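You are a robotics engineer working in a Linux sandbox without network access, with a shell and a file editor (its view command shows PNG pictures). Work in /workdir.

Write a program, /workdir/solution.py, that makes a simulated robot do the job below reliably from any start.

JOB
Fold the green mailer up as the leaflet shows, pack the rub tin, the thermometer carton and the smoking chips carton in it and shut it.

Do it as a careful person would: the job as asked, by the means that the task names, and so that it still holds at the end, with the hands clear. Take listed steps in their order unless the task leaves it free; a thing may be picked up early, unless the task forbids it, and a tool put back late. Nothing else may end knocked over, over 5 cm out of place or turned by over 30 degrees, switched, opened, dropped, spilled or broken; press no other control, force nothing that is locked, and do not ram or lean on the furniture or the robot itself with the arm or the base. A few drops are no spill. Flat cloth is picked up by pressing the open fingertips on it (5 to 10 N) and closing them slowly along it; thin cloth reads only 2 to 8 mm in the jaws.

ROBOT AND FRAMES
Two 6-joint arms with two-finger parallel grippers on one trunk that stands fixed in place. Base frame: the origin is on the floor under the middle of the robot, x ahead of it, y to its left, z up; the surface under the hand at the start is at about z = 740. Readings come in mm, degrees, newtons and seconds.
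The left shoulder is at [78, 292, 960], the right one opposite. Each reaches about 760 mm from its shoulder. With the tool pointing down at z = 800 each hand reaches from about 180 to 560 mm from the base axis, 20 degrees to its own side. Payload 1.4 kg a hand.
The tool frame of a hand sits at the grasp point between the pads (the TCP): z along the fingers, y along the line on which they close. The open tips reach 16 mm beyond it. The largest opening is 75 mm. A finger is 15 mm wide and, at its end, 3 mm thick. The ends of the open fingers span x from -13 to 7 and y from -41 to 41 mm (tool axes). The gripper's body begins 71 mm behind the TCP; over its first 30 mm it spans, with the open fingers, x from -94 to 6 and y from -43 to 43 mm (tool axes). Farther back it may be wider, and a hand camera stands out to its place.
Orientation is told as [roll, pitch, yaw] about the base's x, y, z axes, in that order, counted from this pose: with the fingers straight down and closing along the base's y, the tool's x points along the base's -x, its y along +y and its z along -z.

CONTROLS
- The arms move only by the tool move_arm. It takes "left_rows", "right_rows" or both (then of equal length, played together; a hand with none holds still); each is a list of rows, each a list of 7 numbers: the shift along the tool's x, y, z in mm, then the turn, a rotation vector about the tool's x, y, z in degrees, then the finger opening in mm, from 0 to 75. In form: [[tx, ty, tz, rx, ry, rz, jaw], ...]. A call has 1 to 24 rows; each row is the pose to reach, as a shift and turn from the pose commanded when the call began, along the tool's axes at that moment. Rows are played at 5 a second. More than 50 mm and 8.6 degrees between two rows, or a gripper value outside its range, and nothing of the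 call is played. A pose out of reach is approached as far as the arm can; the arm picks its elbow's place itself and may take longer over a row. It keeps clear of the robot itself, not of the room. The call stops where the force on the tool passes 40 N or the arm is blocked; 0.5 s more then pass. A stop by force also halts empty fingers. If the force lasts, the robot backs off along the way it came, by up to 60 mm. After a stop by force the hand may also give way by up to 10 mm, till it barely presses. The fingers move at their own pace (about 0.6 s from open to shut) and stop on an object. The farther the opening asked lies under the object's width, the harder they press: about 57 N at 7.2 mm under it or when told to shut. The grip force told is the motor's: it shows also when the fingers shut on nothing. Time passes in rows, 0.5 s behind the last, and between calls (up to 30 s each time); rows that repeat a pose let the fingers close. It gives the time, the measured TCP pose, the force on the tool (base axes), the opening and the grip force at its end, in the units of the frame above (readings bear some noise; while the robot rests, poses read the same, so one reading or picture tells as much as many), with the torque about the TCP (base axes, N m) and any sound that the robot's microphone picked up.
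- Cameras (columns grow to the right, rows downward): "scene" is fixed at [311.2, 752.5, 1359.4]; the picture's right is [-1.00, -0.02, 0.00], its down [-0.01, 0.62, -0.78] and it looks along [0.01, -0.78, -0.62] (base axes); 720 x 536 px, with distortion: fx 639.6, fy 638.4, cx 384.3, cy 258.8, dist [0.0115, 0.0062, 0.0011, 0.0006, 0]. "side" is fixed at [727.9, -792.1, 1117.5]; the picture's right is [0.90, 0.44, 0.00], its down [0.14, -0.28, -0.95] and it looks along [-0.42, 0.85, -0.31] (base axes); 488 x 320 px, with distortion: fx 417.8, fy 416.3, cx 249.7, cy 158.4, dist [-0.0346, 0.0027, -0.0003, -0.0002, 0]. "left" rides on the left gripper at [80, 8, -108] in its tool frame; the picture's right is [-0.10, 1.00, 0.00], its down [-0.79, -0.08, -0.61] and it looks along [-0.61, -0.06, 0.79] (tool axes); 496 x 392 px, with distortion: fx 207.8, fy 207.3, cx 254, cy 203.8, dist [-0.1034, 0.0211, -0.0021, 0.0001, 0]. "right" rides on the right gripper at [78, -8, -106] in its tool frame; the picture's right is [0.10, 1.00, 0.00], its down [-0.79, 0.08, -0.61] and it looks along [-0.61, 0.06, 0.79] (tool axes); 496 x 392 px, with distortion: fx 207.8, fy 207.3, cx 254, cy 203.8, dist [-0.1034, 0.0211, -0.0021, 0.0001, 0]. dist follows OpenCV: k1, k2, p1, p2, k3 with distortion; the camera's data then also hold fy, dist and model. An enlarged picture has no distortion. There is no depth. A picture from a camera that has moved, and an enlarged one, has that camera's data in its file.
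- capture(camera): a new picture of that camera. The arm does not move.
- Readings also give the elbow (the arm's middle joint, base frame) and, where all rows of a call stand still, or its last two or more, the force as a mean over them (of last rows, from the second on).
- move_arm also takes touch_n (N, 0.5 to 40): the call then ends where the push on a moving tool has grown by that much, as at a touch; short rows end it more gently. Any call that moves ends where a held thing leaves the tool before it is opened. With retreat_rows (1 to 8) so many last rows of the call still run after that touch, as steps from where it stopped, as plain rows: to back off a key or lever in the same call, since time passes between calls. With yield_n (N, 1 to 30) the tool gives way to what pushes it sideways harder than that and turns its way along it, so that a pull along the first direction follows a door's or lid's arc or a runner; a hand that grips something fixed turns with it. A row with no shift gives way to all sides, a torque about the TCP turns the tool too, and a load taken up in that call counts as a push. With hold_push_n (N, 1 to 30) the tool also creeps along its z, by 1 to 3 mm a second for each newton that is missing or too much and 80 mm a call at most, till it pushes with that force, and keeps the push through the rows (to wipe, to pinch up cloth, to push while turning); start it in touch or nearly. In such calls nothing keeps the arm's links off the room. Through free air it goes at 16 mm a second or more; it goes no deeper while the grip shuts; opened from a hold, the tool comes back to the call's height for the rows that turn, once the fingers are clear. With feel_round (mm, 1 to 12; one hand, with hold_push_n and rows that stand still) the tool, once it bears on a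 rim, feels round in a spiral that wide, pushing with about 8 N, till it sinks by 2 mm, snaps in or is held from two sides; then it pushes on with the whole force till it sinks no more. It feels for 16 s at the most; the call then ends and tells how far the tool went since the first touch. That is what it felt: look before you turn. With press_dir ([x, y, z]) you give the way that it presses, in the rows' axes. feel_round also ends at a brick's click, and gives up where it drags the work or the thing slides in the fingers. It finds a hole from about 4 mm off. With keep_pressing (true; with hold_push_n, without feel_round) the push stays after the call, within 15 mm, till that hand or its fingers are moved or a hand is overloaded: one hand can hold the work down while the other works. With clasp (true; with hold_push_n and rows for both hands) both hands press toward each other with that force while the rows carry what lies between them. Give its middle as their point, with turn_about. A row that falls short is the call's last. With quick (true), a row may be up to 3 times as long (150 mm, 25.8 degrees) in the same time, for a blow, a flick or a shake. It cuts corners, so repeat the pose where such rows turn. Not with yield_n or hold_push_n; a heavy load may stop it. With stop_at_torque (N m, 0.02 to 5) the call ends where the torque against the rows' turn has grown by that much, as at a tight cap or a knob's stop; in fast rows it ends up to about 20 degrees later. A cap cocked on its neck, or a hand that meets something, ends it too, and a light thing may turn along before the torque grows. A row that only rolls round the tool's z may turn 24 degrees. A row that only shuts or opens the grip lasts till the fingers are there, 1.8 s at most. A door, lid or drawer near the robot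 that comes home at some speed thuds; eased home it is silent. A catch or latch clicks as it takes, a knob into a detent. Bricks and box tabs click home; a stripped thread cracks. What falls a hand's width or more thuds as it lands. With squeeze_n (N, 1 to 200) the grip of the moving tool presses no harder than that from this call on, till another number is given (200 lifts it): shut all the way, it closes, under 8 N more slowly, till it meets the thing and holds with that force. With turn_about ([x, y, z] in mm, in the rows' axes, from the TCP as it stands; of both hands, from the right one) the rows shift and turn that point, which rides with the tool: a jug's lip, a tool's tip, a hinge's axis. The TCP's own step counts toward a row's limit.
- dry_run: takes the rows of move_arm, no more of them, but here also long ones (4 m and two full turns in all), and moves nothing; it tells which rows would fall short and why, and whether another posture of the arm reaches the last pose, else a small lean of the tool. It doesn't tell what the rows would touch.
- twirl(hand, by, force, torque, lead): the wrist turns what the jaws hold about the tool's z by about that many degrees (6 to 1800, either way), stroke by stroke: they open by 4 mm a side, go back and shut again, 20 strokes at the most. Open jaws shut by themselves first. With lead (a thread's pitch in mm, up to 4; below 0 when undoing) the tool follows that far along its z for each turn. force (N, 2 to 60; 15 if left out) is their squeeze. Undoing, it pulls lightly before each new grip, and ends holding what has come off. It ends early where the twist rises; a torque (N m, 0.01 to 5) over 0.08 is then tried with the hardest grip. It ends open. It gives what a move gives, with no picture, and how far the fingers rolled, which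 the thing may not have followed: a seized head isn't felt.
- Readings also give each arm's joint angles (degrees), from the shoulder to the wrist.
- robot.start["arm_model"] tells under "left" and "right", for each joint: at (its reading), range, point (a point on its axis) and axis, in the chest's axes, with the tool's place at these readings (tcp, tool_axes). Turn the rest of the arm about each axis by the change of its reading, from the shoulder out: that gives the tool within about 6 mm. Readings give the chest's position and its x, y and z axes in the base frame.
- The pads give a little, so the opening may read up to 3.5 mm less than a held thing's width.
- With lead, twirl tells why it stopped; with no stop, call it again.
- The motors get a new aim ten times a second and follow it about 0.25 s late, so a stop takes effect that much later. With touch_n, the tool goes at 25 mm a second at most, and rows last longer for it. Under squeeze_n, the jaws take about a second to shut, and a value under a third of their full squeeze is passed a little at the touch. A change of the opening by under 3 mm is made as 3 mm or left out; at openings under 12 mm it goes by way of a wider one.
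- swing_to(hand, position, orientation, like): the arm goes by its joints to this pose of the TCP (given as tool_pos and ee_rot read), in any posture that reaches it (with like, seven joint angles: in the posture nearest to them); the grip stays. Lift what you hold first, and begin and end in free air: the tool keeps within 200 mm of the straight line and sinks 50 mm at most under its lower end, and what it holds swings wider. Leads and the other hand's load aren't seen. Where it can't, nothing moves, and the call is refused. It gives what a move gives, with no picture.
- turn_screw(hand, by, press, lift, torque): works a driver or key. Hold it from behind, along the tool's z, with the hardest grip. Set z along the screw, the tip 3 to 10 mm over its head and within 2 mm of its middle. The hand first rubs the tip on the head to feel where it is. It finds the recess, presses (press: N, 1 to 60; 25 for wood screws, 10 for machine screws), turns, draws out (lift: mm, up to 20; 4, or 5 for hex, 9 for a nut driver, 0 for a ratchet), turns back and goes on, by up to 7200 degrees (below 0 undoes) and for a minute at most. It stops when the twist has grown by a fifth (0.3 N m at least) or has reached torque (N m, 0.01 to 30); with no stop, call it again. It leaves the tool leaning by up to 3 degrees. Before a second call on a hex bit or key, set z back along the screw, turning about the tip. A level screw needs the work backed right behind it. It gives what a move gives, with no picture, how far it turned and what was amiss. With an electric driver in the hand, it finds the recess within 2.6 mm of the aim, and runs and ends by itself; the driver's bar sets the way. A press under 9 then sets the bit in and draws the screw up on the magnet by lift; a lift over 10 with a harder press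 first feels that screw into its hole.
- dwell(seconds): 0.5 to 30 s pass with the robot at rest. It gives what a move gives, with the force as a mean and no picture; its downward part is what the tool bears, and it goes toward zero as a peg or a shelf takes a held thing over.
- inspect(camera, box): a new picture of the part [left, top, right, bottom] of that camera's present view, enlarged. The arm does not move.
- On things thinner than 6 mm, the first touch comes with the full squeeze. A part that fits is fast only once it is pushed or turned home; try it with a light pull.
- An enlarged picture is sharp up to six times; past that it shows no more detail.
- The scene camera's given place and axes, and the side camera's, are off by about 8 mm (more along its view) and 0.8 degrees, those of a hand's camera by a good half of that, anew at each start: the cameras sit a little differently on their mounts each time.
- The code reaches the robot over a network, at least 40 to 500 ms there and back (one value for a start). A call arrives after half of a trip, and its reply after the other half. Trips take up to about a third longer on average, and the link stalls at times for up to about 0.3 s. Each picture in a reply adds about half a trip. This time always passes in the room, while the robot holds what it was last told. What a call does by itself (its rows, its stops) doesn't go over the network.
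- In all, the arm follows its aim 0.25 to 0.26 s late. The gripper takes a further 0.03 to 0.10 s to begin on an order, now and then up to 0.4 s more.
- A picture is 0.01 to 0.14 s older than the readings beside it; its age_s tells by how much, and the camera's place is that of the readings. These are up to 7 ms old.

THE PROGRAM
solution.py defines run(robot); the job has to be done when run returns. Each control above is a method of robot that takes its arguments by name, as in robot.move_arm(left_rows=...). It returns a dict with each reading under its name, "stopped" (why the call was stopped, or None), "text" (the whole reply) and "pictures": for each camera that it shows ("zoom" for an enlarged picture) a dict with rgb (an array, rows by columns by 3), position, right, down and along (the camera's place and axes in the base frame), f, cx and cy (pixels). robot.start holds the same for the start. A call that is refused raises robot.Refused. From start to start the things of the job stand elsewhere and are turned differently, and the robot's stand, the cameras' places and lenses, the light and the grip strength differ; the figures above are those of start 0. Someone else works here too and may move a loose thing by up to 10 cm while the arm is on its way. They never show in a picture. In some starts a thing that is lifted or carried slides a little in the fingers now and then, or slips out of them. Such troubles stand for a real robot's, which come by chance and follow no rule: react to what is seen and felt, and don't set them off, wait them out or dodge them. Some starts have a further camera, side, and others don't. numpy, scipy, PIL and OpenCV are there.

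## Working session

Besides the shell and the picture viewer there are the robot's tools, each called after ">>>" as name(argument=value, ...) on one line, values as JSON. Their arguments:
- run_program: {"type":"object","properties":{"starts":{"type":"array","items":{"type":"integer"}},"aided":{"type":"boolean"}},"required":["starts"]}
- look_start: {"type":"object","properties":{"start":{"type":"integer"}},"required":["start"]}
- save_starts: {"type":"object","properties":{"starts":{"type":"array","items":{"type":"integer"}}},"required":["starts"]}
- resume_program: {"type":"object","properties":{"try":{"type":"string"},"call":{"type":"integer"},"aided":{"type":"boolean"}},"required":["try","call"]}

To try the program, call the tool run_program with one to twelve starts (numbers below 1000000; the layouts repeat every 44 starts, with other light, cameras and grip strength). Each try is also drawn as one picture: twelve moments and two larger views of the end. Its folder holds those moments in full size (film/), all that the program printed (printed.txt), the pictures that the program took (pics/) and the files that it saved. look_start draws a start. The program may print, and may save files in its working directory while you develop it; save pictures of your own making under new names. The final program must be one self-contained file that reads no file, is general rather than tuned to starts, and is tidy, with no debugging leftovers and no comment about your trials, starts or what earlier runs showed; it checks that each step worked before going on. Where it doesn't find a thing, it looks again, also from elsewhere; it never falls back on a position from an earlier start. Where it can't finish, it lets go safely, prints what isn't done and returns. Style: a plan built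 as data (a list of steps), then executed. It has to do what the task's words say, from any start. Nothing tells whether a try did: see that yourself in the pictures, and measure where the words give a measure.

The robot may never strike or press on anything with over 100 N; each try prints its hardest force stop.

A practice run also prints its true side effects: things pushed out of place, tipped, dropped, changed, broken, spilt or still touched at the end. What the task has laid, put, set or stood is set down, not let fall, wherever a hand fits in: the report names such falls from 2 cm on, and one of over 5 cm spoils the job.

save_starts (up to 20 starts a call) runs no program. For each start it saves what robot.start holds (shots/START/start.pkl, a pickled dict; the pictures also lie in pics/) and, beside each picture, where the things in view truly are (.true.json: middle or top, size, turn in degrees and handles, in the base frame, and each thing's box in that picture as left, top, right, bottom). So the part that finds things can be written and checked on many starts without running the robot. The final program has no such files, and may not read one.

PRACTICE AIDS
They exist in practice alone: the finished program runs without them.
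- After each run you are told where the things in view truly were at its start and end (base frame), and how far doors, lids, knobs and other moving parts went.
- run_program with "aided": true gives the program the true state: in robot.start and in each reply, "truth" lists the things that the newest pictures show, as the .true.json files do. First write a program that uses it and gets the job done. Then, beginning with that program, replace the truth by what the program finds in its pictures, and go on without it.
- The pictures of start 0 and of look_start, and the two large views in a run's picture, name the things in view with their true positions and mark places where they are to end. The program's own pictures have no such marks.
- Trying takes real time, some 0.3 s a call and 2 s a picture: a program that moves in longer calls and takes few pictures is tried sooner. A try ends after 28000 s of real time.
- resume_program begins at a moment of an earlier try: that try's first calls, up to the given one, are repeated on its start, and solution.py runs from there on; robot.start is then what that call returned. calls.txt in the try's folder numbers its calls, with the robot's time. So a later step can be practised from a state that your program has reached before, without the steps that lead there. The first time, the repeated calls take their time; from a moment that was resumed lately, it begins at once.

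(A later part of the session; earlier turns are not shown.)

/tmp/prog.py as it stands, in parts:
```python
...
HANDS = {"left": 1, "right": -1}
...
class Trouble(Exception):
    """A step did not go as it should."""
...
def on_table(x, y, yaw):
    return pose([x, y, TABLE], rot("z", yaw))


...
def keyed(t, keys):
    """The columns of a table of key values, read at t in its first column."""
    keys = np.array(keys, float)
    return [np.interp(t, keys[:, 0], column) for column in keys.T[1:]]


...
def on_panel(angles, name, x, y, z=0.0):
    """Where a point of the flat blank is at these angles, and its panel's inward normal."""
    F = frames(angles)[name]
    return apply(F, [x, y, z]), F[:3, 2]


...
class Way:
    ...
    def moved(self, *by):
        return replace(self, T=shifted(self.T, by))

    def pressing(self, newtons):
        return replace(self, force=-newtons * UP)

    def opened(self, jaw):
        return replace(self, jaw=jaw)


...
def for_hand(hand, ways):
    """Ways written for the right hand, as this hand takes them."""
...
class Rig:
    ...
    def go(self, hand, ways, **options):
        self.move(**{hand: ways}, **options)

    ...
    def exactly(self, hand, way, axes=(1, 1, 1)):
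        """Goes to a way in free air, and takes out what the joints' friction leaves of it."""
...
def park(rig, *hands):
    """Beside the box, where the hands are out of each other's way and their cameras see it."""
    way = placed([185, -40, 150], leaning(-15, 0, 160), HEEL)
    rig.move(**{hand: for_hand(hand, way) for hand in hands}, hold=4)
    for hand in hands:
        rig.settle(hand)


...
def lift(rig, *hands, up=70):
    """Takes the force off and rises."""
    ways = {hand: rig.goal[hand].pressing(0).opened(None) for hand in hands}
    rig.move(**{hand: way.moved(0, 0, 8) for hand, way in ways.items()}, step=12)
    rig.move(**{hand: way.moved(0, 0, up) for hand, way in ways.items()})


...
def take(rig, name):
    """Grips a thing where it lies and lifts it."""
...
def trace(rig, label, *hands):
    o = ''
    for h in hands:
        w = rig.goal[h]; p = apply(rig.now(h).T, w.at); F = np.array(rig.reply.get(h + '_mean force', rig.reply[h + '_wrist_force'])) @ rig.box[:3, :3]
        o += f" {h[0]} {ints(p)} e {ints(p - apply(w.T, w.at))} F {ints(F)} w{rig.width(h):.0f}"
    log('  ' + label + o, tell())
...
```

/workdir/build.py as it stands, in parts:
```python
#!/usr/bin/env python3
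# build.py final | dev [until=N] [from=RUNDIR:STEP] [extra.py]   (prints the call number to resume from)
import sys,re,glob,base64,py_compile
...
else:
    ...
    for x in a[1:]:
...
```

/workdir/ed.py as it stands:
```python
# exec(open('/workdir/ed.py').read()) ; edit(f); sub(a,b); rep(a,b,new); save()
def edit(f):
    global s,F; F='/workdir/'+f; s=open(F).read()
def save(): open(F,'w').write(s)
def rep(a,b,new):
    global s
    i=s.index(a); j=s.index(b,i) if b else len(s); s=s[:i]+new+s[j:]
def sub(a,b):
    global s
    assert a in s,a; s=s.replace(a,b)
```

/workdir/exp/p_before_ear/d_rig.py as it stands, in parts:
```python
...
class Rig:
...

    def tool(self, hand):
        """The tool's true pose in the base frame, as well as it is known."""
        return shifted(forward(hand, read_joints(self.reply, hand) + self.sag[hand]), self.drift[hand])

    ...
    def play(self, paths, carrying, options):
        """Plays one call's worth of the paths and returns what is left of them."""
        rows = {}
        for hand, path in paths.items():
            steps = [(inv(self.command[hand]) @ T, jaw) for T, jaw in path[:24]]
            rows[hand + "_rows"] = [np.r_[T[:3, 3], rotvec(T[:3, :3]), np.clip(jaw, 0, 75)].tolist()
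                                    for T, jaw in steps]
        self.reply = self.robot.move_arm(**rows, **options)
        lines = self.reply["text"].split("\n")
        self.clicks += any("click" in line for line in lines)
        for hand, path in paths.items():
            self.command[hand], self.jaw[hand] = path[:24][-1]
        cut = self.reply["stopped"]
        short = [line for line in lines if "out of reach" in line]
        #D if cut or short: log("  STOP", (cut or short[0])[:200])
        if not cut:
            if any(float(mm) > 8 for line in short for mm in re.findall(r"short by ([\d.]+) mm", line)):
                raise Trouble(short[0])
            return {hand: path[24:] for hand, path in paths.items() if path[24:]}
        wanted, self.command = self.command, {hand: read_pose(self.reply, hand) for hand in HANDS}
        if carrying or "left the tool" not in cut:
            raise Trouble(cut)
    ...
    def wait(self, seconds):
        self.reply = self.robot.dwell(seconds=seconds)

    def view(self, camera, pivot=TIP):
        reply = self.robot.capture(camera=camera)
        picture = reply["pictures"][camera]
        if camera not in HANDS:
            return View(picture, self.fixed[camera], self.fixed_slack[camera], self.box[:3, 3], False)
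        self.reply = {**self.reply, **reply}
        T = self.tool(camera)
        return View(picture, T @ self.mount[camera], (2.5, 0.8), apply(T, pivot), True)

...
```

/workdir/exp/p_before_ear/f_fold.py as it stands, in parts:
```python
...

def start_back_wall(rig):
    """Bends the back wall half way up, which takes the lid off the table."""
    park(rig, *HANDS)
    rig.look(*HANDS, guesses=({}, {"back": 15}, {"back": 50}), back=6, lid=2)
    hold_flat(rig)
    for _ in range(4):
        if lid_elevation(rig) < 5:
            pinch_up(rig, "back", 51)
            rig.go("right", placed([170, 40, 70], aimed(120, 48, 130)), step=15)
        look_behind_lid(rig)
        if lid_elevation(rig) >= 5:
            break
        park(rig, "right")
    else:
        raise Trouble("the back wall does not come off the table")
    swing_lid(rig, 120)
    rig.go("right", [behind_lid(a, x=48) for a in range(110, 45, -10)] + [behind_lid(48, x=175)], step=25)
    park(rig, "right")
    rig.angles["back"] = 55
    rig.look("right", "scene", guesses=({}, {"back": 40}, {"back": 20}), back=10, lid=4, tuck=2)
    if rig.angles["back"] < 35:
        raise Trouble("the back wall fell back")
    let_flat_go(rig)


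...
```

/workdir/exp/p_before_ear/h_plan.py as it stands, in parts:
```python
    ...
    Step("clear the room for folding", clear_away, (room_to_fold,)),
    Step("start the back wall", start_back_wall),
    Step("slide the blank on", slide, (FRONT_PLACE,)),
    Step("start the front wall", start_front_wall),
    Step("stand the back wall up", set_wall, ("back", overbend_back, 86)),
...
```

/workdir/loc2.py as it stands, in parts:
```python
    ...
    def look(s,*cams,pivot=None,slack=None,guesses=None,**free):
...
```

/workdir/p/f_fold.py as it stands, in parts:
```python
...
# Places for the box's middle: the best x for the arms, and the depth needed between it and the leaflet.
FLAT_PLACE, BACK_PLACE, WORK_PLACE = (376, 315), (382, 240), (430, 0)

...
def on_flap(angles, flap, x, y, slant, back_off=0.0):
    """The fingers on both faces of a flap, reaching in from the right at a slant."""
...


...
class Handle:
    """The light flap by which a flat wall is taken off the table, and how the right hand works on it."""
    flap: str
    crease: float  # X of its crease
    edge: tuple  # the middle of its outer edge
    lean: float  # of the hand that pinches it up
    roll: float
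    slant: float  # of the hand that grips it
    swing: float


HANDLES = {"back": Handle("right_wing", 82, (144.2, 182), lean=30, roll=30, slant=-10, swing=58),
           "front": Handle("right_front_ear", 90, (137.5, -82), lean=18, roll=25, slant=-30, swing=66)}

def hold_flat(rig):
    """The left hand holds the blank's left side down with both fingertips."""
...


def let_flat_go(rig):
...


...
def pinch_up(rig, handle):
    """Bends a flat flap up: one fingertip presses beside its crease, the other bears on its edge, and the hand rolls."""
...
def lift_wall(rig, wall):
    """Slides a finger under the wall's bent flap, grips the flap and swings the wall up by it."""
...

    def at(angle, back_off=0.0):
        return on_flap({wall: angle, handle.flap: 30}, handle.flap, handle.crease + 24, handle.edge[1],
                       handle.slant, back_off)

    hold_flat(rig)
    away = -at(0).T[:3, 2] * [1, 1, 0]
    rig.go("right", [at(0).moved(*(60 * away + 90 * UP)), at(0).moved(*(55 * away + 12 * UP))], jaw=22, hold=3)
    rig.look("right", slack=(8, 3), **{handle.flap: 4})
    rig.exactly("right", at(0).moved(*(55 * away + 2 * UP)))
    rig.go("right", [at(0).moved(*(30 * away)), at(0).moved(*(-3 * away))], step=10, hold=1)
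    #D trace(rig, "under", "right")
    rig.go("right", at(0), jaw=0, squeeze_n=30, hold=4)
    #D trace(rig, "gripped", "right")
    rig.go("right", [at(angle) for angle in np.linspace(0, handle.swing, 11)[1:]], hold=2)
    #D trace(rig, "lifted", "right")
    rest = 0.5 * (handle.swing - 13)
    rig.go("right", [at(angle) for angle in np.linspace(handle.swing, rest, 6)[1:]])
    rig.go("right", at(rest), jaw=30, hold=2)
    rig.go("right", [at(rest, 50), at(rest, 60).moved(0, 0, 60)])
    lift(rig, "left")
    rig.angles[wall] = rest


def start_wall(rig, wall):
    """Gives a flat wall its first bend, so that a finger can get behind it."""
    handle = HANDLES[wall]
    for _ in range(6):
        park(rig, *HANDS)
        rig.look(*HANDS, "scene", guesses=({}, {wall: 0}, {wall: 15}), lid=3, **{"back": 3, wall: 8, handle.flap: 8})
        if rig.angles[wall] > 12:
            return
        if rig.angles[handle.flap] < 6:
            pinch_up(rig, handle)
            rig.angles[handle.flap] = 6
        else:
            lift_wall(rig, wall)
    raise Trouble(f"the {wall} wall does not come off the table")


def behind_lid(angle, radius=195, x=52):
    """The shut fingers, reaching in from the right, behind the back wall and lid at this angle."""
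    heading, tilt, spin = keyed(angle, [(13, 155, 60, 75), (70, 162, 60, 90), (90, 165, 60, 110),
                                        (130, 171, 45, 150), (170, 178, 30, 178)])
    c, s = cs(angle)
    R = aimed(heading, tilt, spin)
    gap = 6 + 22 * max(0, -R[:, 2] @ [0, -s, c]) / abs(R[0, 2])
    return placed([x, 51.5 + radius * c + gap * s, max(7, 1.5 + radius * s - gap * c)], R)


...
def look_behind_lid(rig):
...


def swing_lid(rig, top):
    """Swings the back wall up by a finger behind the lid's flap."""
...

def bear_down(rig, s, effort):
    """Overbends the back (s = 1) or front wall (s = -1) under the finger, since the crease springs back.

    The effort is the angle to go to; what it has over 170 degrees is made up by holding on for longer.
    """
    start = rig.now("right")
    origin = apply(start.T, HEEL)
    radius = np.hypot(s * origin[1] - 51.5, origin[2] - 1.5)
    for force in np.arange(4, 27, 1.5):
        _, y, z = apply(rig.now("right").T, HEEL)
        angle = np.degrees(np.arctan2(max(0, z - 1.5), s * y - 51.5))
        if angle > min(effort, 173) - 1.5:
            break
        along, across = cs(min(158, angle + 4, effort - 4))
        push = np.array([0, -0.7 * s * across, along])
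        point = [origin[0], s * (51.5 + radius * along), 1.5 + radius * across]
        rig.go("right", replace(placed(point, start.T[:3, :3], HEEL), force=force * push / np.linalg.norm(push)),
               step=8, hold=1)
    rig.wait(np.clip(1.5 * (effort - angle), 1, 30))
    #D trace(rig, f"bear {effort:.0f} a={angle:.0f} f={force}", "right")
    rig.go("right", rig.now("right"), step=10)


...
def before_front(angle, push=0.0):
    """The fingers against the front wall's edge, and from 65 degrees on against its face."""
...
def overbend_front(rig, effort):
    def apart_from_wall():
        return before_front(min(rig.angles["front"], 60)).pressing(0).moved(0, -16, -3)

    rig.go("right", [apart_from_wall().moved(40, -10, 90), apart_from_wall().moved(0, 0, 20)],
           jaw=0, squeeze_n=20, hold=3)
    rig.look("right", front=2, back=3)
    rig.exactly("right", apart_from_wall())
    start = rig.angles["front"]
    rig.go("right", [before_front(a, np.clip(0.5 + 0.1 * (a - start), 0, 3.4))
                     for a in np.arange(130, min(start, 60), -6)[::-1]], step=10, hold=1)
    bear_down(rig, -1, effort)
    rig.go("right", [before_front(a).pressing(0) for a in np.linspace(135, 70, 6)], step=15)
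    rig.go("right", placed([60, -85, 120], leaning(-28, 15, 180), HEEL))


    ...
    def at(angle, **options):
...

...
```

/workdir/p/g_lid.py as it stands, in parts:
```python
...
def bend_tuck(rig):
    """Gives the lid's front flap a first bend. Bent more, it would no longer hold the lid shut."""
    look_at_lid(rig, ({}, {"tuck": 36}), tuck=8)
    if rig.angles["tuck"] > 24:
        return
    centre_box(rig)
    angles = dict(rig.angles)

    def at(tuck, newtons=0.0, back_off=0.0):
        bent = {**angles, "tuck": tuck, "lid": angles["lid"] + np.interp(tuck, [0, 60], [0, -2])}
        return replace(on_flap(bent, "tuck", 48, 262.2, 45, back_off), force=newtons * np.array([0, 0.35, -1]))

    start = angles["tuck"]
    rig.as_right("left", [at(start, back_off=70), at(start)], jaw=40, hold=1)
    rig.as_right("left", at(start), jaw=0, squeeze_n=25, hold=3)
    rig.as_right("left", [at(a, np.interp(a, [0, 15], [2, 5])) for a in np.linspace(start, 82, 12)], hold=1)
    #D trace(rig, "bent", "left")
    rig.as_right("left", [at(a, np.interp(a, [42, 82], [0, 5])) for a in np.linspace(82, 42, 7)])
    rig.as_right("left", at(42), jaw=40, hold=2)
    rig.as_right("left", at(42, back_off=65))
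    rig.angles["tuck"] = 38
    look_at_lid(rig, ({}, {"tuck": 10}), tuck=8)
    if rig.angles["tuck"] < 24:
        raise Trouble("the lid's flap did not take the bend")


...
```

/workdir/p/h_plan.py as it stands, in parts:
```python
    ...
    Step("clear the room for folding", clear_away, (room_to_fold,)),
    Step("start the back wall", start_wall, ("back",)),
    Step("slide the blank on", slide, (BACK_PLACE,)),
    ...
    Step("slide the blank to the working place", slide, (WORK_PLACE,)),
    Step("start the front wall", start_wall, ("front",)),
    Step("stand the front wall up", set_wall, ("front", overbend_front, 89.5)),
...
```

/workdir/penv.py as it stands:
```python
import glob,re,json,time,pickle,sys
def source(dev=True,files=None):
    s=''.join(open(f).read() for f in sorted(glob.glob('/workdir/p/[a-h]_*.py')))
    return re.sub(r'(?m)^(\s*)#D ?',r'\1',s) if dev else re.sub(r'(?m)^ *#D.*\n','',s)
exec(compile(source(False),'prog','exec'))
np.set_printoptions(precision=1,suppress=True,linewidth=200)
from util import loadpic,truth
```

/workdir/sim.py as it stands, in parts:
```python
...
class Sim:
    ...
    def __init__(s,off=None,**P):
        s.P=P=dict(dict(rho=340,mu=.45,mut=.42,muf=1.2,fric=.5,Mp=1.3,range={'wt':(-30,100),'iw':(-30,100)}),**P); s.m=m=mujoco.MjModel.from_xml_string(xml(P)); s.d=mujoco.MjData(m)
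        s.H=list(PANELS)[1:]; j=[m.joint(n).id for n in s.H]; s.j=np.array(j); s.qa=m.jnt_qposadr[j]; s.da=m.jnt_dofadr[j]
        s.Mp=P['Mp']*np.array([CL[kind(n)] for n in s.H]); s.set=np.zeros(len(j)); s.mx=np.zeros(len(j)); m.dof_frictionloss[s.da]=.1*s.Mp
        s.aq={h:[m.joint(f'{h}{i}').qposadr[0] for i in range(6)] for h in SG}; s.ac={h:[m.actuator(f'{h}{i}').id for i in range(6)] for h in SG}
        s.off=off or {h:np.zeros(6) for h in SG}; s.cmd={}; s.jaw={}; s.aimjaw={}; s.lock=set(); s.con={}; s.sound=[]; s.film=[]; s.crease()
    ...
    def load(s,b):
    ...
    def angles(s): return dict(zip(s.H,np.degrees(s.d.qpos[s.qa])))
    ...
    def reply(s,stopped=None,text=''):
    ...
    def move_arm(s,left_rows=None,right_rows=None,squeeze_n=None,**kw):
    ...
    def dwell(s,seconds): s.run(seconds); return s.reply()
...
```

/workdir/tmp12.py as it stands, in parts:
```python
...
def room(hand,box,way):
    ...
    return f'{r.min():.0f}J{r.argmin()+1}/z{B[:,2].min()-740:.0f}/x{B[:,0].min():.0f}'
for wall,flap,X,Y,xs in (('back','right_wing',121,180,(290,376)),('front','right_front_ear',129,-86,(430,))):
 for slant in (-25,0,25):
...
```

```bash
cd /workdir && sed -n 59,62p sim.py; for s in 16 2; do awk '/^## 6 /,/^## 12 /' runs/048_start$s/log.txt | grep -v "drag\|things" | cut -c1-150; done | head -70
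```

```text
    def crease(s):
        th=np.degrees(s.d.qpos[s.qa]); s.mx=np.maximum(s.mx,np.abs(th)); cr=s.mx>14
        y=np.where(cr,.45*s.mx+7.7,14); s.set=np.clip(s.set,th-y,th+y); k=s.Mp/np.where(cr,y,10.8)*57.3
        s.m.jnt_stiffness[s.j]=k; s.m.qpos_spring[s.qa]=np.radians(s.set); return th
## 6 start the back wall t=125.5 {}
  look lr 918/66 e 8,-2,0 d 0,0,2 0,0,3 bw=1 l=-1 {}
  look r 292/28 e 6,-1,0 d 0,0,-1 bw=1 {}
  pinch 24 r 110,39,-3 e 2,-7,-8 F -1,3,29 w71 {bw=22 rbe=8}
  pinch 51 r 111,41,-7 e 3,-5,-13 F -1,5,24 w64 {low=-3 bw=49}
  look rs 470/7 e 9,0,0 d 0,-1,-2 0,1,0 bw=13 l=-1 tf=0 {low=-0 bw=12 rbe=1}
  swung r 50,-32,176 e 2,9,3 F 1,1,2 w0 {bw=112 l=8}
  look rs 825/30 e 8,-2,0 d 0,0,2 -1,0,0 bw=51 l=0 tf=1 {bw=50 l=1}
## 7 slide the blank on t=205.8 {}
  look lrs 1249/66 e 8,-2,0 d 0,0,2 0,0,2 -1,0,-1 bw=51 {}
## 8 start the front wall t=205.8 {}
  look lr 802/67 e 8,-2,0 d 0,0,2 0,0,2 fw=1 bw=51 l=0 {}
  look r 190/31 e 8,-2,0 d 0,0,0 fw=1 {}
  pinch 24 r 108,-46,4 e 0,0,-1 F 0,-1,29 w70 {rfe=7 fw=23}
  pinch 36 r 108,-45,3 e 0,2,-2 F 0,-2,29 w69 {fw=36}
  look r 392/22 e 9,-3,0 d 0,0,2 fw=12 bw=51 {rfe=0 fw=13}
## 9 stand the back wall up t=252.0 {}
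  look lrs 1223/48 e 8,-3,0 d 1,0,2 0,1,2 -1,-1,0 fw=13 bw=51 l=0 {}
  look rs 527/6 e 9,0,0 d 0,-1,-1 0,2,0 bw=50 l=0 tf=1 {}
  swung r 48,-62,157 e 0,7,2 F 0,4,1 w0 {bw=86 l=6}
  bear 155 a=154 f=17.5 r 44,-19,32 e 6,1,-9 F -1,6,10 w0 {lbe=-44 bw=153 rbe=-44 l=3}
  look rs 551/10 e 8,-2,0 d 1,0,3 -1,0,-1 l=2 fw=13 bw=92!150 lbe=-21 rbe=-23 {lbe=-23 bw=150 rbe=-23}
## 10 slide the blank to the working place t=311.0 {}
  look lrs 918/41 e 8,-3,0 d 0,0,2 0,0,2 -1,0,-1 fw=13 bw=92!150 {}
  look lrs 895/52 e 6,-3,-1 d 0,0,0 1,0,0 -3,0,0 fw=14 bw=88!150 {}
  look lrs 944/43 e 5,-2,-1 d 0,0,0 2,0,1 -3,0,0 fw=14 bw=87!150 {}
## 11 stand the front wall up t=340.0 {}
  look lrs 921/47 e 8,-2,-1 d 0,0,1 0,0,2 0,0,0 fw=14 bw=87!150 l=2 {}
  look r 229/18 e 8,-2,-1 d 0,0,0 fw=13 bw=88 {bw=88 l=1}
  bear 155 a=154 f=22.0 r -4,1,26 e 2,2,-3 F 0,-6,18 w0 {x=427 yaw=-86 lfe=-37 rfe=-37 fw=151}
  look rs 653/4 e 9,-3,-1 d -1,0,2 -2,-1,0 l=1 fw=90 bw=88 lfe=-14!-17 rfe=-18 {lfe=-17 rfe=-17 fw=89}
## 12 fold the right ears in t=396.8 {}
## 6 start the back wall t=195.8 {}
  look lr 925/75 e 6,1,0 d 0,0,4 0,0,2 bw=1 l=-1 {}
  look r 268/42 e 6,2,0 d 0,0,-2 bw=1 {}
  pinch 24 r 110,39,-3 e 2,-8,-8 F 0,3,29 w70 {rbe=8 bw=22}
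  pinch 51 r 111,41,-7 e 3,-5,-13 F 0,3,25 w64 {bw=49 low=-3}
  look rs 584/11 e 8,2,0 d -1,0,-2 1,0,-2 bw=14 l=-2 tf=-0 {rbe=1 bw=13 low=-0}
  swung r 48,-33,175 e 0,8,2 F 0,2,0 w0 {bw=113 l=8}
  look rs 809/22 e 7,2,0 d 0,0,2 0,0,-3 bw=51 l=1 tf=1 {bw=50 l=1}
## 7 slide the blank on t=278.6 {}
  look lrs 1177/48 e 7,1,0 d 0,0,3 0,0,1 0,-1,-3 bw=51 {}
## 8 start the front wall t=278.6 {}
  look lr 795/47 e 7,1,0 d 0,0,3 0,0,1 fw=0 bw=52 l=0 {}
  look r 208/35 e 7,2,-1 d 0,0,-1 fw=-1 {}
  pinch 24 r 107,-46,4 e -1,0,-2 F 0,-1,30 w70 {rfe=7 fw=24}
  pinch 36 r 106,-44,4 e -2,2,-2 F 0,-1,29 w69 {fw=36}
  look r 393/25 e 8,0,0 d 0,0,1 fw=12 bw=51 {rfe=0 fw=13}
## 9 stand the back wall up t=329.0 {}
  look lrs 1191/52 e 6,1,1 d 0,0,3 0,1,2 0,-1,-2 fw=13 bw=51 l=1 {}
  look rs 595/5 e 7,2,1 d 0,0,-2 1,0,-3 bw=50 l=2 tf=1 {}
  swung r 48,-63,157 e 0,6,2 F -1,2,0 w0 {bw=86 l=6}
  bear 155 a=155 f=17.5 r 47,-20,31 e 7,0,-10 F 0,5,11 w0 {rbe=-48 bw=154 lbe=-48 l=3}
  look rs 658/10 e 5,1,1 d 0,0,2 0,0,-2 l=2 fw=13 bw=93!151 lbe=-28 rbe=-26 {rbe=-27 bw=151 lbe=-27}
## 10 slide the blank to the working place t=391.4 {}
  look lrs 945/32 e 6,1,1 d 0,0,3 0,0,1 -1,-1,-2 fw=13 bw=93!151 {}
  look lrs 1000/40 e 4,1,0 d 1,1,1 0,-1,-1 -3,0,-1 fw=13 bw=89!151 {}
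  look lrs 1005/50 e 4,1,0 d 1,1,1 0,-1,-1 -3,0,-1 fw=13 bw=88!151 {}
## 11 stand the front wall up t=425.8 {}
  look lrs 1042/47 e 6,1,0 d 1,1,2 -1,0,1 -1,-1,-1 fw=14 bw=89!151 l=2 {}
  look r 240/8 e 8,3,0 d 0,0,-3 fw=14 bw=88 {bw=89 l=1}
  bear 155 a=156 f=7.0 r 15,0,24 e 15,-3,-13 F 1,-2,0 w0 {x=440 yaw=-87 fw=22}
  look rs 694/8 e 6,2,0 d -1,0,1 -1,0,-1 l=2 fw=22 bw=89 lfe=2 rfe=-0 {}
  look r 268/15 e 6,5,0 d 0,0,-2 fw=22 bw=88 {}
  bear 175 a=162 f=26.5 r -4,6,20 e 3,-2,-6 F 0,-8,26 w0 {rfe=-79 fw=164 lfe=-79}
  look rs 591/17 e 7,2,0 d 0,0,1 0,0,-1 l=2 fw=84!98 bw=89 lfe=-24!-45 rfe=-3!-45 {rfe=-45 fw=98 lfe=-45}
  look r 238/47 e 8,4,0 d 0,0,-2 fw=84!98 bw=88 {}
  bear 184 a=172 f=16.0 r 16,12,10 e 18,1,-16 F -1,1,9 w0 {fw=104}
  look rs 599/5 e 8,2,0 d 0,0,0 0,1,0 l=2 fw=81 bw=89 lfe=-10!-44 rfe=-43 {fw=81}
  look r 235/41 e 8,4,0 d 0,0,-3 fw=80 bw=88 {}
```

```bash
cd /workdir && python3 - <<'E'
s=open('tmp12.py').read(); exec(s[:s.index('for wall,')])
for slant in (-10,-5):
  for bx in (275,300,388):
   for yaw in (-94,-86):
    box=on_table(bx,0,yaw)
    print(slant,bx,yaw,[room('right',box,on_flap({'back':a,'right_wing':f},'right_wing',106,182,slant)) for a,f in ((0,30),(30,30),(52,30),(58,30),(58,36))])
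for slant in (-25,-30):
  for bx in (418,442):
    box=on_table(bx,0,-90)
    print(slant,bx,[room('right',box,on_flap({'front':a,'right_front_ear':30},'right_front_ear',114,-82,slant,b)) for a,b in ((0,60),(0,0),(30,0),(30,50),(66,0))])
E
python3 - <<'E'
import pickle,glob
print(sorted(int(pickle.load(open(f,'rb'))['free_to']) for f in glob.glob('/workdir/runs/*/step3.pkl')))
E
grep -n "free_to" /workdir/p/*.py | head
```

```text
-10 275 -94 ['32J5/z19/x323', '37J5/z43/x285', '7J4/z36/x261', '-4J4/z33/x256', '0J4/z40/x247']
-10 275 -86 ['30J5/z19/x350', '32J5/z43/x312', '17J4/z36/x287', '6J4/z33/x282', '10J4/z40/x272']
-10 300 -94 ['32J5/z19/x348', '36J5/z43/x310', '12J4/z36/x286', '2J4/z33/x281', '5J4/z40/x272']
-10 300 -86 ['30J5/z19/x375', '32J5/z43/x337', '22J4/z36/x312', '11J4/z33/x307', '14J4/z40/x297']
-10 388 -94 ['32J5/z19/x436', '36J5/z43/x398', '27J4/z36/x374', '17J4/z33/x369', '20J4/z40/x360']
-10 388 -86 ['30J5/z19/x463', '31J5/z43/x425', '31J5/z36/x400', '26J4/z33/x395', '28J4/z40/x385']
-5 275 -94 ['30J5/z19/x332', '35J5/z52/x291', '22J3/z47/x263', '14J4/z44/x256', '14J3/z51/x247']
-5 275 -86 ['29J5/z19/x361', '31J5/z52/x318', '32J3/z47/x290', '24J4/z44/x283', '23J3/z51/x273']
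-5 300 -94 ['30J5/z19/x357', '34J5/z52/x316', '28J4/z47/x288', '18J4/z44/x281', '20J3/z51/x272']
-5 300 -86 ['29J5/z19/x386', '30J5/z52/x343', '31J5/z47/x315', '28J4/z44/x308', '29J3/z51/x298']
-5 388 -94 ['30J5/z19/x445', '34J5/z52/x404', '36J5/z47/x376', '31J4/z44/x369', '33J4/z51/x360']
-5 388 -86 ['far', '29J5/z52/x431', '30J5/z47/x403', '30J5/z44/x396', '38J5/z51/x386']
-25 418 ['16J3/z42/x168', '22J4/z15/x193', '38J5/z22/x229', '36J5/z52/x222', '35J5/z-2/x319']
-25 442 ['22J3/z42/x192', '28J3/z15/x217', '38J5/z22/x253', '36J5/z52/x246', '35J5/z-2/x343']
-30 418 ['10J3/z39/x158', '10J4/z13/x188', '37J3/z29/x221', '36J3/z60/x210', '38J5/z8/x311']
-30 442 ['16J3/z39/x182', '17J4/z13/x212', '42J5/z29/x245', '39J5/z60/x234', '38J5/z8/x335']
[631, 632, 682, 684, 800, 800, 829, 831]
/workdir/p/d_rig.py:71:        self.free_to = None  # the x up to which the table is clear of the leaflet
/workdir/p/e_setup.py:80:        if len(best) == len(names) and (tilt or rig.free_to):
/workdir/p/e_setup.py:91:    rig.free_to = max(np.median(distances) if len(distances) > 2 else 0, apply(rig.box, BLANK_RIM)[:, 0].max() + 10)
/workdir/p/e_setup.py:93:    #D log("  leaflet", ints(distances), rig.free_to)
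/workdir/p/f_fold.py:8:    return on_table(min(place[0], rig.free_to - place[1]), 0, -90)
/workdir/p/f_fold.py:19:    limit = max(rig.free_to - 15, *(apply(B, BLANK_RIM)[:, 0].max() for B in (rig.box, goal)))
/workdir/p/g_things.py:201:        np.arange(rig.free_from, rig.free_to - 60, 12), range(405, 120, -12), range(0, 180, 45))]
```

```bash
cd /workdir && cat > tmp13.py <<'E'
exec(open('ed.py').read())
edit('p/f_fold.py')
sub('(376, 315), (382','(372, 315), (382')
sub('''    slant: float  # of the hand that grips it
    swing: float
''','''    slant: float  # of the hand that grips it
''')
sub('slant=-10, swing=58','slant=-8'); sub('slant=-30, swing=66','slant=-29')
rep('    def at(angle, back_off=0.0):\n        return on_flap({wall','def start_wall','''    def at(angle, back_off=0.0):
        return on_flap({wall: angle, handle.flap: 30}, handle.flap, handle.crease + 24, handle.edge[1],
                       handle.slant, back_off)

    hold_flat(rig)
    low = at(0).moved(0, 0, 6)  # the lower of the parted fingers skims the table
    rig.go("right", [low.moved(65, 0, 80), low.moved(55, 0, 12)], jaw=36, hold=3)
    rig.look("right", slack=(8, 3), **{handle.flap: 4})
    rig.exactly("right", low.moved(50, 0, 2))
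    rig.go("right", [low.moved(30, 0, 0), low.moved(-8, 0, 0), at(0).moved(-4, 0, 0).opened(22)], step=10, hold=1)
    #D trace(rig, "under", "right")
    rig.go("right", at(0), jaw=0, squeeze_n=30, hold=4)
    #D trace(rig, "gripped", "right")
    rig.go("right", [replace(at(angle), force=on_panel({wall: angle}, wall, 0, 0)[1])
                     for angle in np.linspace(0, 56, 11)[1:]], hold=2)
    #D trace(rig, "lifted", "right")
    rig.go("right", [at(angle) for angle in np.linspace(56, 20, 6)[1:]])
    rig.go("right", at(20), jaw=36, hold=2)
    rig.go("right", [at(20, 45), at(20, 45).moved(25, 0, 60)])
    lift(rig, "left")
    rig.angles.update({wall: 20, handle.flap: 12})


''')
sub('guesses=({}, {wall: 0}, {wall: 15}), lid=3','guesses=({}, {wall: 0}, {wall: 12}), lid=3')
sub('if rig.angles[wall] > 12:','if rig.angles[wall] > 8:')
sub('before_front(min(rig.angles["front"], 60)).pressing(0).moved(0, -16, -3)','before_front(np.clip(rig.angles["front"], 17, 60)).pressing(0).moved(0, -16, -2)')
sub('np.arange(130, min(start, 60), -6)','np.arange(130, np.clip(start, 15, 60), -6)')
save()
E
python3 tmp13.py; sed -i 's/dict(rho=340,/dict(rho=140,/' sim.py; time python3 loc2.py "x=372,y=0,yaw=-90,free=800" 6 15
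```

```text
## 6 start the back wall t=1 {x=372 yaw=-90}
  pinched r 71,179,-7 e 1,-8,-12 F 2,-1,19 w69 {x=374 rlw=34} <Rtip-|table:15>
  under r 101,183,13 e 2,1,0 F 0,-2,1 w22 {x=372 tilt=2 rlw=15} <Rtip-|table:.2>
  gripped r 100,182,15 e -2,0,2 F -1,-2,0 w3 {rlw=28} <Rtip-|table:.2>
  lifted r 102,115,117 e -1,1,0 F 0,3,-1 w3 {x=366 yaw=-92 bw=48 l=8 liw=2}
## 7 slide the blank on t=56 {x=371 tilt=18 bw=18 l=0 rlw=13 liw=0}
  drag 2/1 0 3,3 l -211,24,6 e -1,18,1 F 0,-5,8 w-0 r 211,32,6 e 1,16,1 F 0,-5,8 w-0 {x=395 yaw=-90 tilt=0}
  drag 3/2 0 4,3 l -211,-19,5 e -1,-3,0 F 0,5,9 w0 r 210,-18,6 e 1,-4,1 F 1,5,9 w0 {x=381}
## 8 stand the back wall up t=79 {tilt=17}
  swung r 49,-57,157 e 1,12,2 F 0,4,0 w-0 {x=379 tilt=6 bw=127 l=7 lwt=2 liw=3}
  bear 155 a=159 f=10.0 r 40,-30,32 e 3,-8,-10 F -3,4,4 w-0 {tilt=0 bw=158 l=3 rbe=-11 lbe=-11 lwt=-0 liw=1}
## 9 slide the blank to the working place t=127 {bw=84 l=1 rbe=-1 lbe=-1} <Rplate|l:.5 Rroot+|rlw:1>
  drag 5/4 0 3,3 l -211,51,5 e -1,0,0 F 0,-5,9 w-0 r 211,54,5 e 1,1,0 F 0,-6,9 w-0 {x=428 bw=81}
## 10 start the front wall t=141 {}
  pinched r 65,-80,-1 e 1,-3,-6 F 1,1,19 w69 {y=-3 rfe=38} <Rtip-|table:19>
  under r 107,-81,14 e 1,1,1 F 0,-1,2 w22 {rfe=18} <Rtip-|table:1>
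  gripped r 109,-81,16 e -2,1,2 F -2,1,-1 w3 {rfe=28} <Rtip-|table:.7>
  lifted r 110,-55,34 e -1,4,1 F -1,-2,0 w3 {x=432 y=-5 fw=54 bw=79}
## 11 stand the front wall up t=194 {x=428 y=-3 fw=20 rfe=15}
  bear 155 a=157 f=11.5 r -7,2,24 e 4,0,-8 F -1,-3,6 w-0 {x=431 fw=157 bw=78 l=-1 rfe=-10 lfe=-10}
  bear 161 a=163 f=11.5 r -3,-5,15 e 4,-4,-9 F -1,-3,7 w0 {y=-5 fw=165 rfe=-16 lfe=-17}
## 12 fold the right ears in t=251 {x=428 fw=91 rfe=6 lfe=-3}
  ear r 55,49,29 e 1,6,5 F 1,-2,2 w0 {x=431 y=7 fw=88 bw=64 rbe=152}
  ear r 45,-36,25 e -8,7,5 F -1,3,0 w-0 {y=16 bw=78 rfe=153 rbe=83}
## 13 fold the left ears in t=300 {x=435 y=22 yaw=-88 bw=76 rfe=84}
  ear l -59,54,27 e -6,11,3 F 0,0,1 w-0 {x=432 y=-28 yaw=-90 bw=70}
  ear l -58,-50,19 e -5,-7,0 F -3,2,1 w-0 {x=430 y=-44 yaw=-92 bw=72 rbe=82 lfe=-13}
  ear l -67,56,25 e -14,13,1 F -4,-2,3 w-0 {x=432 y=-41 yaw=-94 bw=66 row=2 lfe=-3 lbe=162}
  ear l -75,-49,13 e -22,-6,-7 F -10,2,0 w-0 {x=426 y=-19 yaw=-91 bw=78 lfe=165 lbe=89} <Lroot+|fw:2 Lroot+|lfe:6 Lcam|Rroot-:7>
## 14 roll the right side over t=384 {y=8 lfe=91 lbe=74} <Lroot+|lfe:2 Lcam|Rroot-:8 Lroot-|lbe:1>
  TROUBLE the right arm does not reach [548. -268. 838.] {x=463 y=4 yaw=-64 tilt=9 fw=91 bw=90 l=-3 rfe=82 row=-0 lfe=80 lbe=82 llw=-3 low=8} <Lroot+|llw:3>
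real 55 sim 406
real	0m56.178s
user	0m56.317s
sys	0m0.036s
```

```bash
cd /workdir && cat > tmp13.py <<'E'
exec(open('ed.py').read())
edit('p/f_fold.py')
sub('''    hold_flat(rig)
    low = at(0)''','''    low = at(0)''')
sub('''    lift(rig, "left")
    rig.angles.update({wall: 20, handle.flap: 12})''','''    rig.angles.update({wall: 16, handle.flap: 12})''')
rep('def start_wall','def behind_lid','''def start_wall(rig, wall):
    """Gives a flat wall its first bend, so that a finger can get behind it. The left hand stays on the blank."""
    handle = HANDLES[wall]
    park(rig, *HANDS)
    if rig.angles.get(wall, 0) < 8:
        rig.look(*HANDS, back=3, lid=2)
    hold_flat(rig)
    for _ in range(7):
        rig.look("right", "scene", guesses=({}, {wall: 0}, {wall: 25}), lid=3, **{"back": 3, wall: 8, handle.flap: 8})
        if rig.angles[wall] > 8:
            return
        if rig.angles[handle.flap] < 6:
            pinch_up(rig, handle)
            rig.angles[handle.flap] = 6
        else:
            lift_wall(rig, wall)
        park(rig, "right")
    raise Trouble(f"the {wall} wall does not come off the table")


''')
sub('def bear_down(','''def start_back_wall(rig):
    """Bends the back wall half way up, which takes the lid well off the table."""
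    start_wall(rig, "back")
    look_behind_lid(rig)
    swing_lid(rig, 120)
    rig.go("right", [behind_lid(a, x=48) for a in range(110, 45, -10)] + [behind_lid(48, x=175)], step=25)
    park(rig, "right")
    rig.look("right", "scene", guesses=({"back": 52}, {"back": 35}, {}), back=10, lid=4, tuck=2, right_wing=5)
    if rig.angles["back"] < 35:
        raise Trouble("the back wall fell back")
    let_flat_go(rig)


def start_front_wall(rig):
    start_wall(rig, "front")
    let_flat_go(rig)


def bear_down(''')
save()
edit('p/h_plan.py')
sub('start_wall, ("back",))','start_back_wall)'); sub('start_wall, ("front",))','start_front_wall)')
save()
E
python3 tmp13.py; time python3 loc2.py "x=372,y=0,yaw=-90,free=800" 6 8; python3 - <<'E'
s=open('tmp12.py').read(); exec(s[:s.index('for wall,')])
for slant in (45,35,55):
 for bx in (412,430,448):
  for back,lid in ((84,-3),(90,3)):
    box=on_table(bx,0,-90)
    def at(t,b=0,n=0): return for_hand('left',on_flap({'back':back,'lid':lid,'tuck':t},'tuck',48,262.2,slant,b))
    print(slant,bx,back,[room('left',box,at(t,b)).split('/')[0] for t,b in ((0,70),(0,0),(20,0),(42,0),(42,65),(60,0),(82,0))], np.round((box@at(0,70).T)[:3,3]))
E
```

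```text
## 6 start the back wall t=1 {x=372 yaw=-90}
  pinched r 70,179,-7 e -1,-8,-12 F 2,-2,20 w68 {rlw=33} <Rtip-|table:15>
  under r 101,183,13 e 2,1,0 F 0,-2,1 w22 {tilt=2 rlw=14} <Rtip-|table:.4>
  gripped r 100,182,16 e -3,0,2 F -1,-2,0 w3 {rlw=28} <Rtip-|table:.4>
  lifted r 102,115,117 e 0,1,0 F 0,3,-1 w3 {x=367 bw=48 l=8 liw=2}
  swung r 49,-30,175 e 1,11,2 F 0,4,0 w-0 {x=370 tilt=6 bw=116 rlw=12 lwt=2}
## 7 slide the blank on t=83 {tilt=0 bw=51 l=-0 lwt=-0 liw=0}
  drag 2/1 0 3,3 l -211,29,6 e -1,18,1 F 0,-5,8 w-0 r 211,30,6 e 1,17,1 F 0,-5,8 w-0 {x=396}
  drag 3/2 0 3,3 l -211,-19,5 e -1,-3,0 F 0,5,9 w0 r 211,-18,6 e 1,-4,1 F 0,5,9 w0 {x=382}
## 8 stand the back wall up t=106 {}
  swung r 49,-58,157 e 1,11,2 F 0,3,0 w-0 {x=380 tilt=2 bw=125 l=7}
  bear 155 a=159 f=10.0 r 39,-30,32 e 3,-8,-10 F -3,4,4 w-0 {tilt=0 bw=158 l=3 rbe=-11 lbe=-11}
## 9 slide the blank to the working place t=150 {bw=84 l=1 rbe=-1 lbe=-1} <Rplate|l:1 Rroot+|rlw:1>
END {x=379 yaw=-90 bw=84 rlw=12}
real 18 sim 150
45 412 84 ['far', '7J4', '45J4', '53J6', '48J6', '41J3', '24J4'] [ 502.  108. 1011.]
45 412 90 ['20J4', '36J4', '56J6', '41J3', '37J3', '26J3', '-6J4'] [ 453.  108. 1013.]
45 430 84 ['far', 'far', '43J4', '52J6', '47J6', '45J3', '26J4'] [ 520.  108. 1011.]
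45 430 90 ['17J4', '33J4', '55J6', '45J3', '40J3', '29J3', '-3J4'] [ 471.  108. 1013.]
45 448 84 ['far', 'far', '40J4', '51J6', '46J6', '46J6', '28J4'] [ 538.  108. 1011.]
45 448 90 ['14J4', '30J4', '54J6', '49J3', '43J3', '33J3', '0J4'] [ 489.  108. 1013.]
35 412 84 ['-3J4', '21J4', '40J5', '48J5', '42J5', '39J3', '21J4'] [501. 118. 999.]
35 412 90 ['27J4', '38J5', '45J5', '39J3', '34J3', '25J3', '-6J4'] [ 454.  118. 1002.]
35 430 84 ['far', '15J4', '39J5', '47J5', '41J5', '43J3', '23J4'] [519. 118. 999.]
35 430 90 ['25J4', '37J5', '44J5', '42J3', '38J3', '28J3', '-3J4'] [ 472.  118. 1002.]
35 448 84 ['far', '5J4', '39J5', '46J5', '41J5', '45J6', '25J4'] [537. 118. 999.]
35 448 90 ['22J4', '37J5', '44J5', '46J3', '41J3', '32J3', '-0J4'] [ 490.  118. 1002.]
55 412 84 ['far', 'far', '37J4', '54J6', '52J6', '44J3', '27J3'] [ 504.   97. 1020.]
55 412 90 ['12J4', '27J4', '58J6', '45J3', '41J3', '29J3', '-3J4'] [ 452.   97. 1023.]
55 430 84 ['far', 'far', '34J4', '53J6', '51J6', '48J3', '30J4'] [ 522.   97. 1020.]
55 430 90 ['8J4', '24J4', '56J6', '49J3', '44J3', '32J3', '-0J4'] [ 470.   97. 1023.]
55 448 84 ['far', 'far', '31J4', '52J6', '50J6', '48J6', '31J4'] [ 540.   97. 1020.]
55 448 90 ['4J4', '20J4', '55J4', '51J6', '47J3', '35J3', '2J4'] [ 488.   97. 1023.]
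real	0m18.768s
user	0m18.866s
sys	0m0.088s
```

```bash
cd /workdir && python3 - <<'E'
s=open('tmp12.py').read(); exec(s[:s.index('for wall,')])
for slant in (20,28,35):
 for bx in (412,448):
  for back,lid in ((82,-3),(85,0),(92,4)):
    box=on_table(bx,0,-90)
    def at(t,b=0):
        k=min(1,t/60); return for_hand('left',on_flap({'back':back*(1-k)+85*k,'lid':lid*(1-k)-2*k,'tuck':t},'tuck',48,262.2,slant).moved(b,0,0))
    print(slant,bx,back,[room('left',box,at(t,b)).split('/')[0] for t,b in ((0,55),(0,0),(20,0),(42,0),(42,55),(60,0),(82,0))])
E
grep -h -A8 "^## 19 " runs/048_start16/log.txt runs/048_start2/log.txt | cut -c1-170 | head -12
```

```text
20 412 82 ['18J5', '19J5', '24J5', '29J5', '22J5', '33J5', '15J4']
20 412 85 ['18J5', '21J5', '25J5', '30J5', '23J5', '33J5', '15J4']
20 412 92 ['20J5', '24J5', '27J5', '31J5', '23J5', '33J5', '15J4']
20 448 82 ['6J4', '19J5', '23J5', '28J5', '22J5', '32J5', '20J4']
20 448 85 ['18J5', '20J5', '24J5', '29J5', '22J5', '32J5', '20J4']
20 448 92 ['19J5', '23J5', '26J5', '30J5', '23J5', '32J5', '20J4']
28 412 82 ['11J4', '25J4', '32J5', '39J5', '32J5', '37J3', '16J4']
28 412 85 ['25J4', '28J5', '34J5', '40J5', '33J5', '37J3', '16J4']
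28 412 92 ['28J5', '32J5', '36J5', '41J5', '33J5', '37J3', '16J4']
28 448 82 ['-8J4', '11J4', '31J5', '38J5', '32J5', '42J5', '20J4']
28 448 85 ['17J4', '28J5', '33J5', '38J5', '32J5', '42J5', '20J4']
28 448 92 ['28J5', '31J5', '35J5', '40J5', '33J5', '42J5', '20J4']
35 412 82 ['5J4', '15J4', '40J5', '48J5', '41J5', '37J3', '17J4']
35 412 85 ['20J4', '30J4', '41J5', '49J5', '42J5', '37J3', '17J4']
35 412 92 ['36J5', '39J5', '44J5', '48J3', '43J5', '37J3', '17J4']
35 448 82 ['far', 'far', '39J5', '46J5', '40J5', '44J6', '21J4']
35 448 85 ['11J4', '20J4', '40J5', '47J5', '41J5', '44J6', '21J4']
35 448 92 ['35J5', '38J5', '43J5', '48J5', '42J5', '44J6', '21J4']
## 19 bend the lid's flap t=896.1 {}
  look lrss 1222/13 e 7,0,-1 d 0,1,0 1,-1,1 -2,1,-1 -1,0,-2 bw=87 l=1 tf=-2 {}
  TROUBLE the left arm does not reach [495. 112. 1013.] {}
## 19r bend the lid's flap t=906.7 {}
  look lrss 1324/4 e 6,-1,0 d 1,2,1 1,-2,1 -3,0,0 -2,0,-2 bw=87 l=-0 tf=-2 {}
  TROUBLE the left arm does not reach [492. 112. 1013.] {}
## 19rr bend the lid's flap t=916.4 {}
  look lrss 1291/7 e 6,-1,-1 d 1,1,0 1,-2,1 -3,0,-1 -2,0,-2 bw=87 l=-0 tf=-2 {}
  TROUBLE the left arm does not reach [492. 111. 1013.] {}
--
## 19 bend the lid's flap t=2018.7 {}
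  look lrss 962/77 e 7,3,0 d 2,1,1 0,-1,0 -1,0,-2 -3,-1,-2 bw=87 l=1 tf=-2 {}
```

```bash
cd /workdir && cat > tmp13.py <<'E'
exec(open('ed.py').read())
edit('p/g_lid.py')
rep('    def at(tuck, newtons=0.0, back_off=0.0):','    start = angles["tuck"]','''    def at(tuck, newtons=0.0, back_off=0.0):
        back, lid = keyed(tuck, [(0, angles["back"], angles["lid"]), (60, 86, -2)])
        way = on_flap({"back": back, "lid": lid, "tuck": tuck}, "tuck", 48, 262.2, 24).moved(back_off, 0, 0)
        return replace(way, force=newtons * np.array([0, 0.35, -1]))

''')
sub('at(start, back_off=70)','at(start, back_off=55)'); sub('at(42, back_off=65)','at(42, back_off=55)')
save()
edit('p/d_rig.py')
sub('''        self.reply = self.robot.move_arm(**rows, **options)
        lines = self.reply["text"].split("\\n")
        self.clicks += any("click" in line for line in lines)
''','''        self.take(self.robot.move_arm(**rows, **options))
''')
sub('short = [line for line in lines if "out of reach" in line]','short = [line for line in self.reply["text"].split("\\n") if "out of reach" in line]')
sub('''    def tool(self, hand):''','''    def take(self, reply):
        self.reply = {**self.reply, **reply}
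        self.clicks += "click" in reply["text"]

    def tool(self, hand):''')
sub('self.reply = self.robot.dwell(seconds=seconds)','self.take(self.robot.dwell(seconds=seconds))')
sub('''        self.reply = {**self.reply, **reply}
        T = self.tool(camera)''','''        self.take(reply)
        T = self.tool(camera)''')
save()
E
python3 tmp13.py; grep -n "clicks\|\.reply\b" p/*.py | cut -c1-150 | head -40; grep -h ">>" runs/05*/log.txt runs/048*/log.txt | sort | uniq -c | sort -rn | head -5
```

```text
p/d_rig.py:56:        self.robot, self.reply = robot, robot.start
p/d_rig.py:59:        self.mount = {hand: inv(read_pose(self.reply, hand)) @ told_pose(pictures[hand]) for hand in HANDS}
p/d_rig.py:63:        self.command = {hand: read_pose(self.reply, hand) for hand in HANDS}
p/d_rig.py:72:        self.clicks = 0
p/d_rig.py:75:        self.reply = {**self.reply, **reply}
p/d_rig.py:76:        self.clicks += "click" in reply["text"]
p/d_rig.py:80:        return shifted(forward(hand, read_joints(self.reply, hand) + self.sag[hand]), self.drift[hand])
p/d_rig.py:86:        return self.reply[hand + "_width"]
p/d_rig.py:141:        cut = self.reply["stopped"]
p/d_rig.py:142:        short = [line for line in self.reply["text"].split("\n") if "out of reach" in line]
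p/d_rig.py:148:        wanted, self.command = self.command, {hand: read_pose(self.reply, hand) for hand in HANDS}
p/d_rig.py:181:        measured = read_pose(self.reply, hand)
p/e_setup.py:32:                sightings.append((hand, read_joints(rig.reply, hand), camera))
p/f_fold.py:522:def seat_tab(rig, hand, clicks):
p/f_fold.py:529:        if rig.clicks > clicks:
p/f_fold.py:534:    return rig.clicks > clicks
p/f_fold.py:552:    clicks, stage = rig.clicks, 0
p/f_fold.py:560:    locked = seat_tab(rig, hand, clicks)
p/z_dev.py:35:        w = rig.goal[h]; p = apply(rig.now(h).T, w.at); F = np.array(rig.reply.get(h + '_mean force', rig.reply[h + '_wrist_force'])) @ 
p/z_dev.py:57:        st = pickle.loads(base64.b64decode(STATE)); first = st.pop('step'); rig.__dict__.update(st); rig.goal = {h: Way(**w) for h, w in
      3    >> heard: click
```

```bash
cd /workdir && ./build.py dev
```

```text
2170 lines
```

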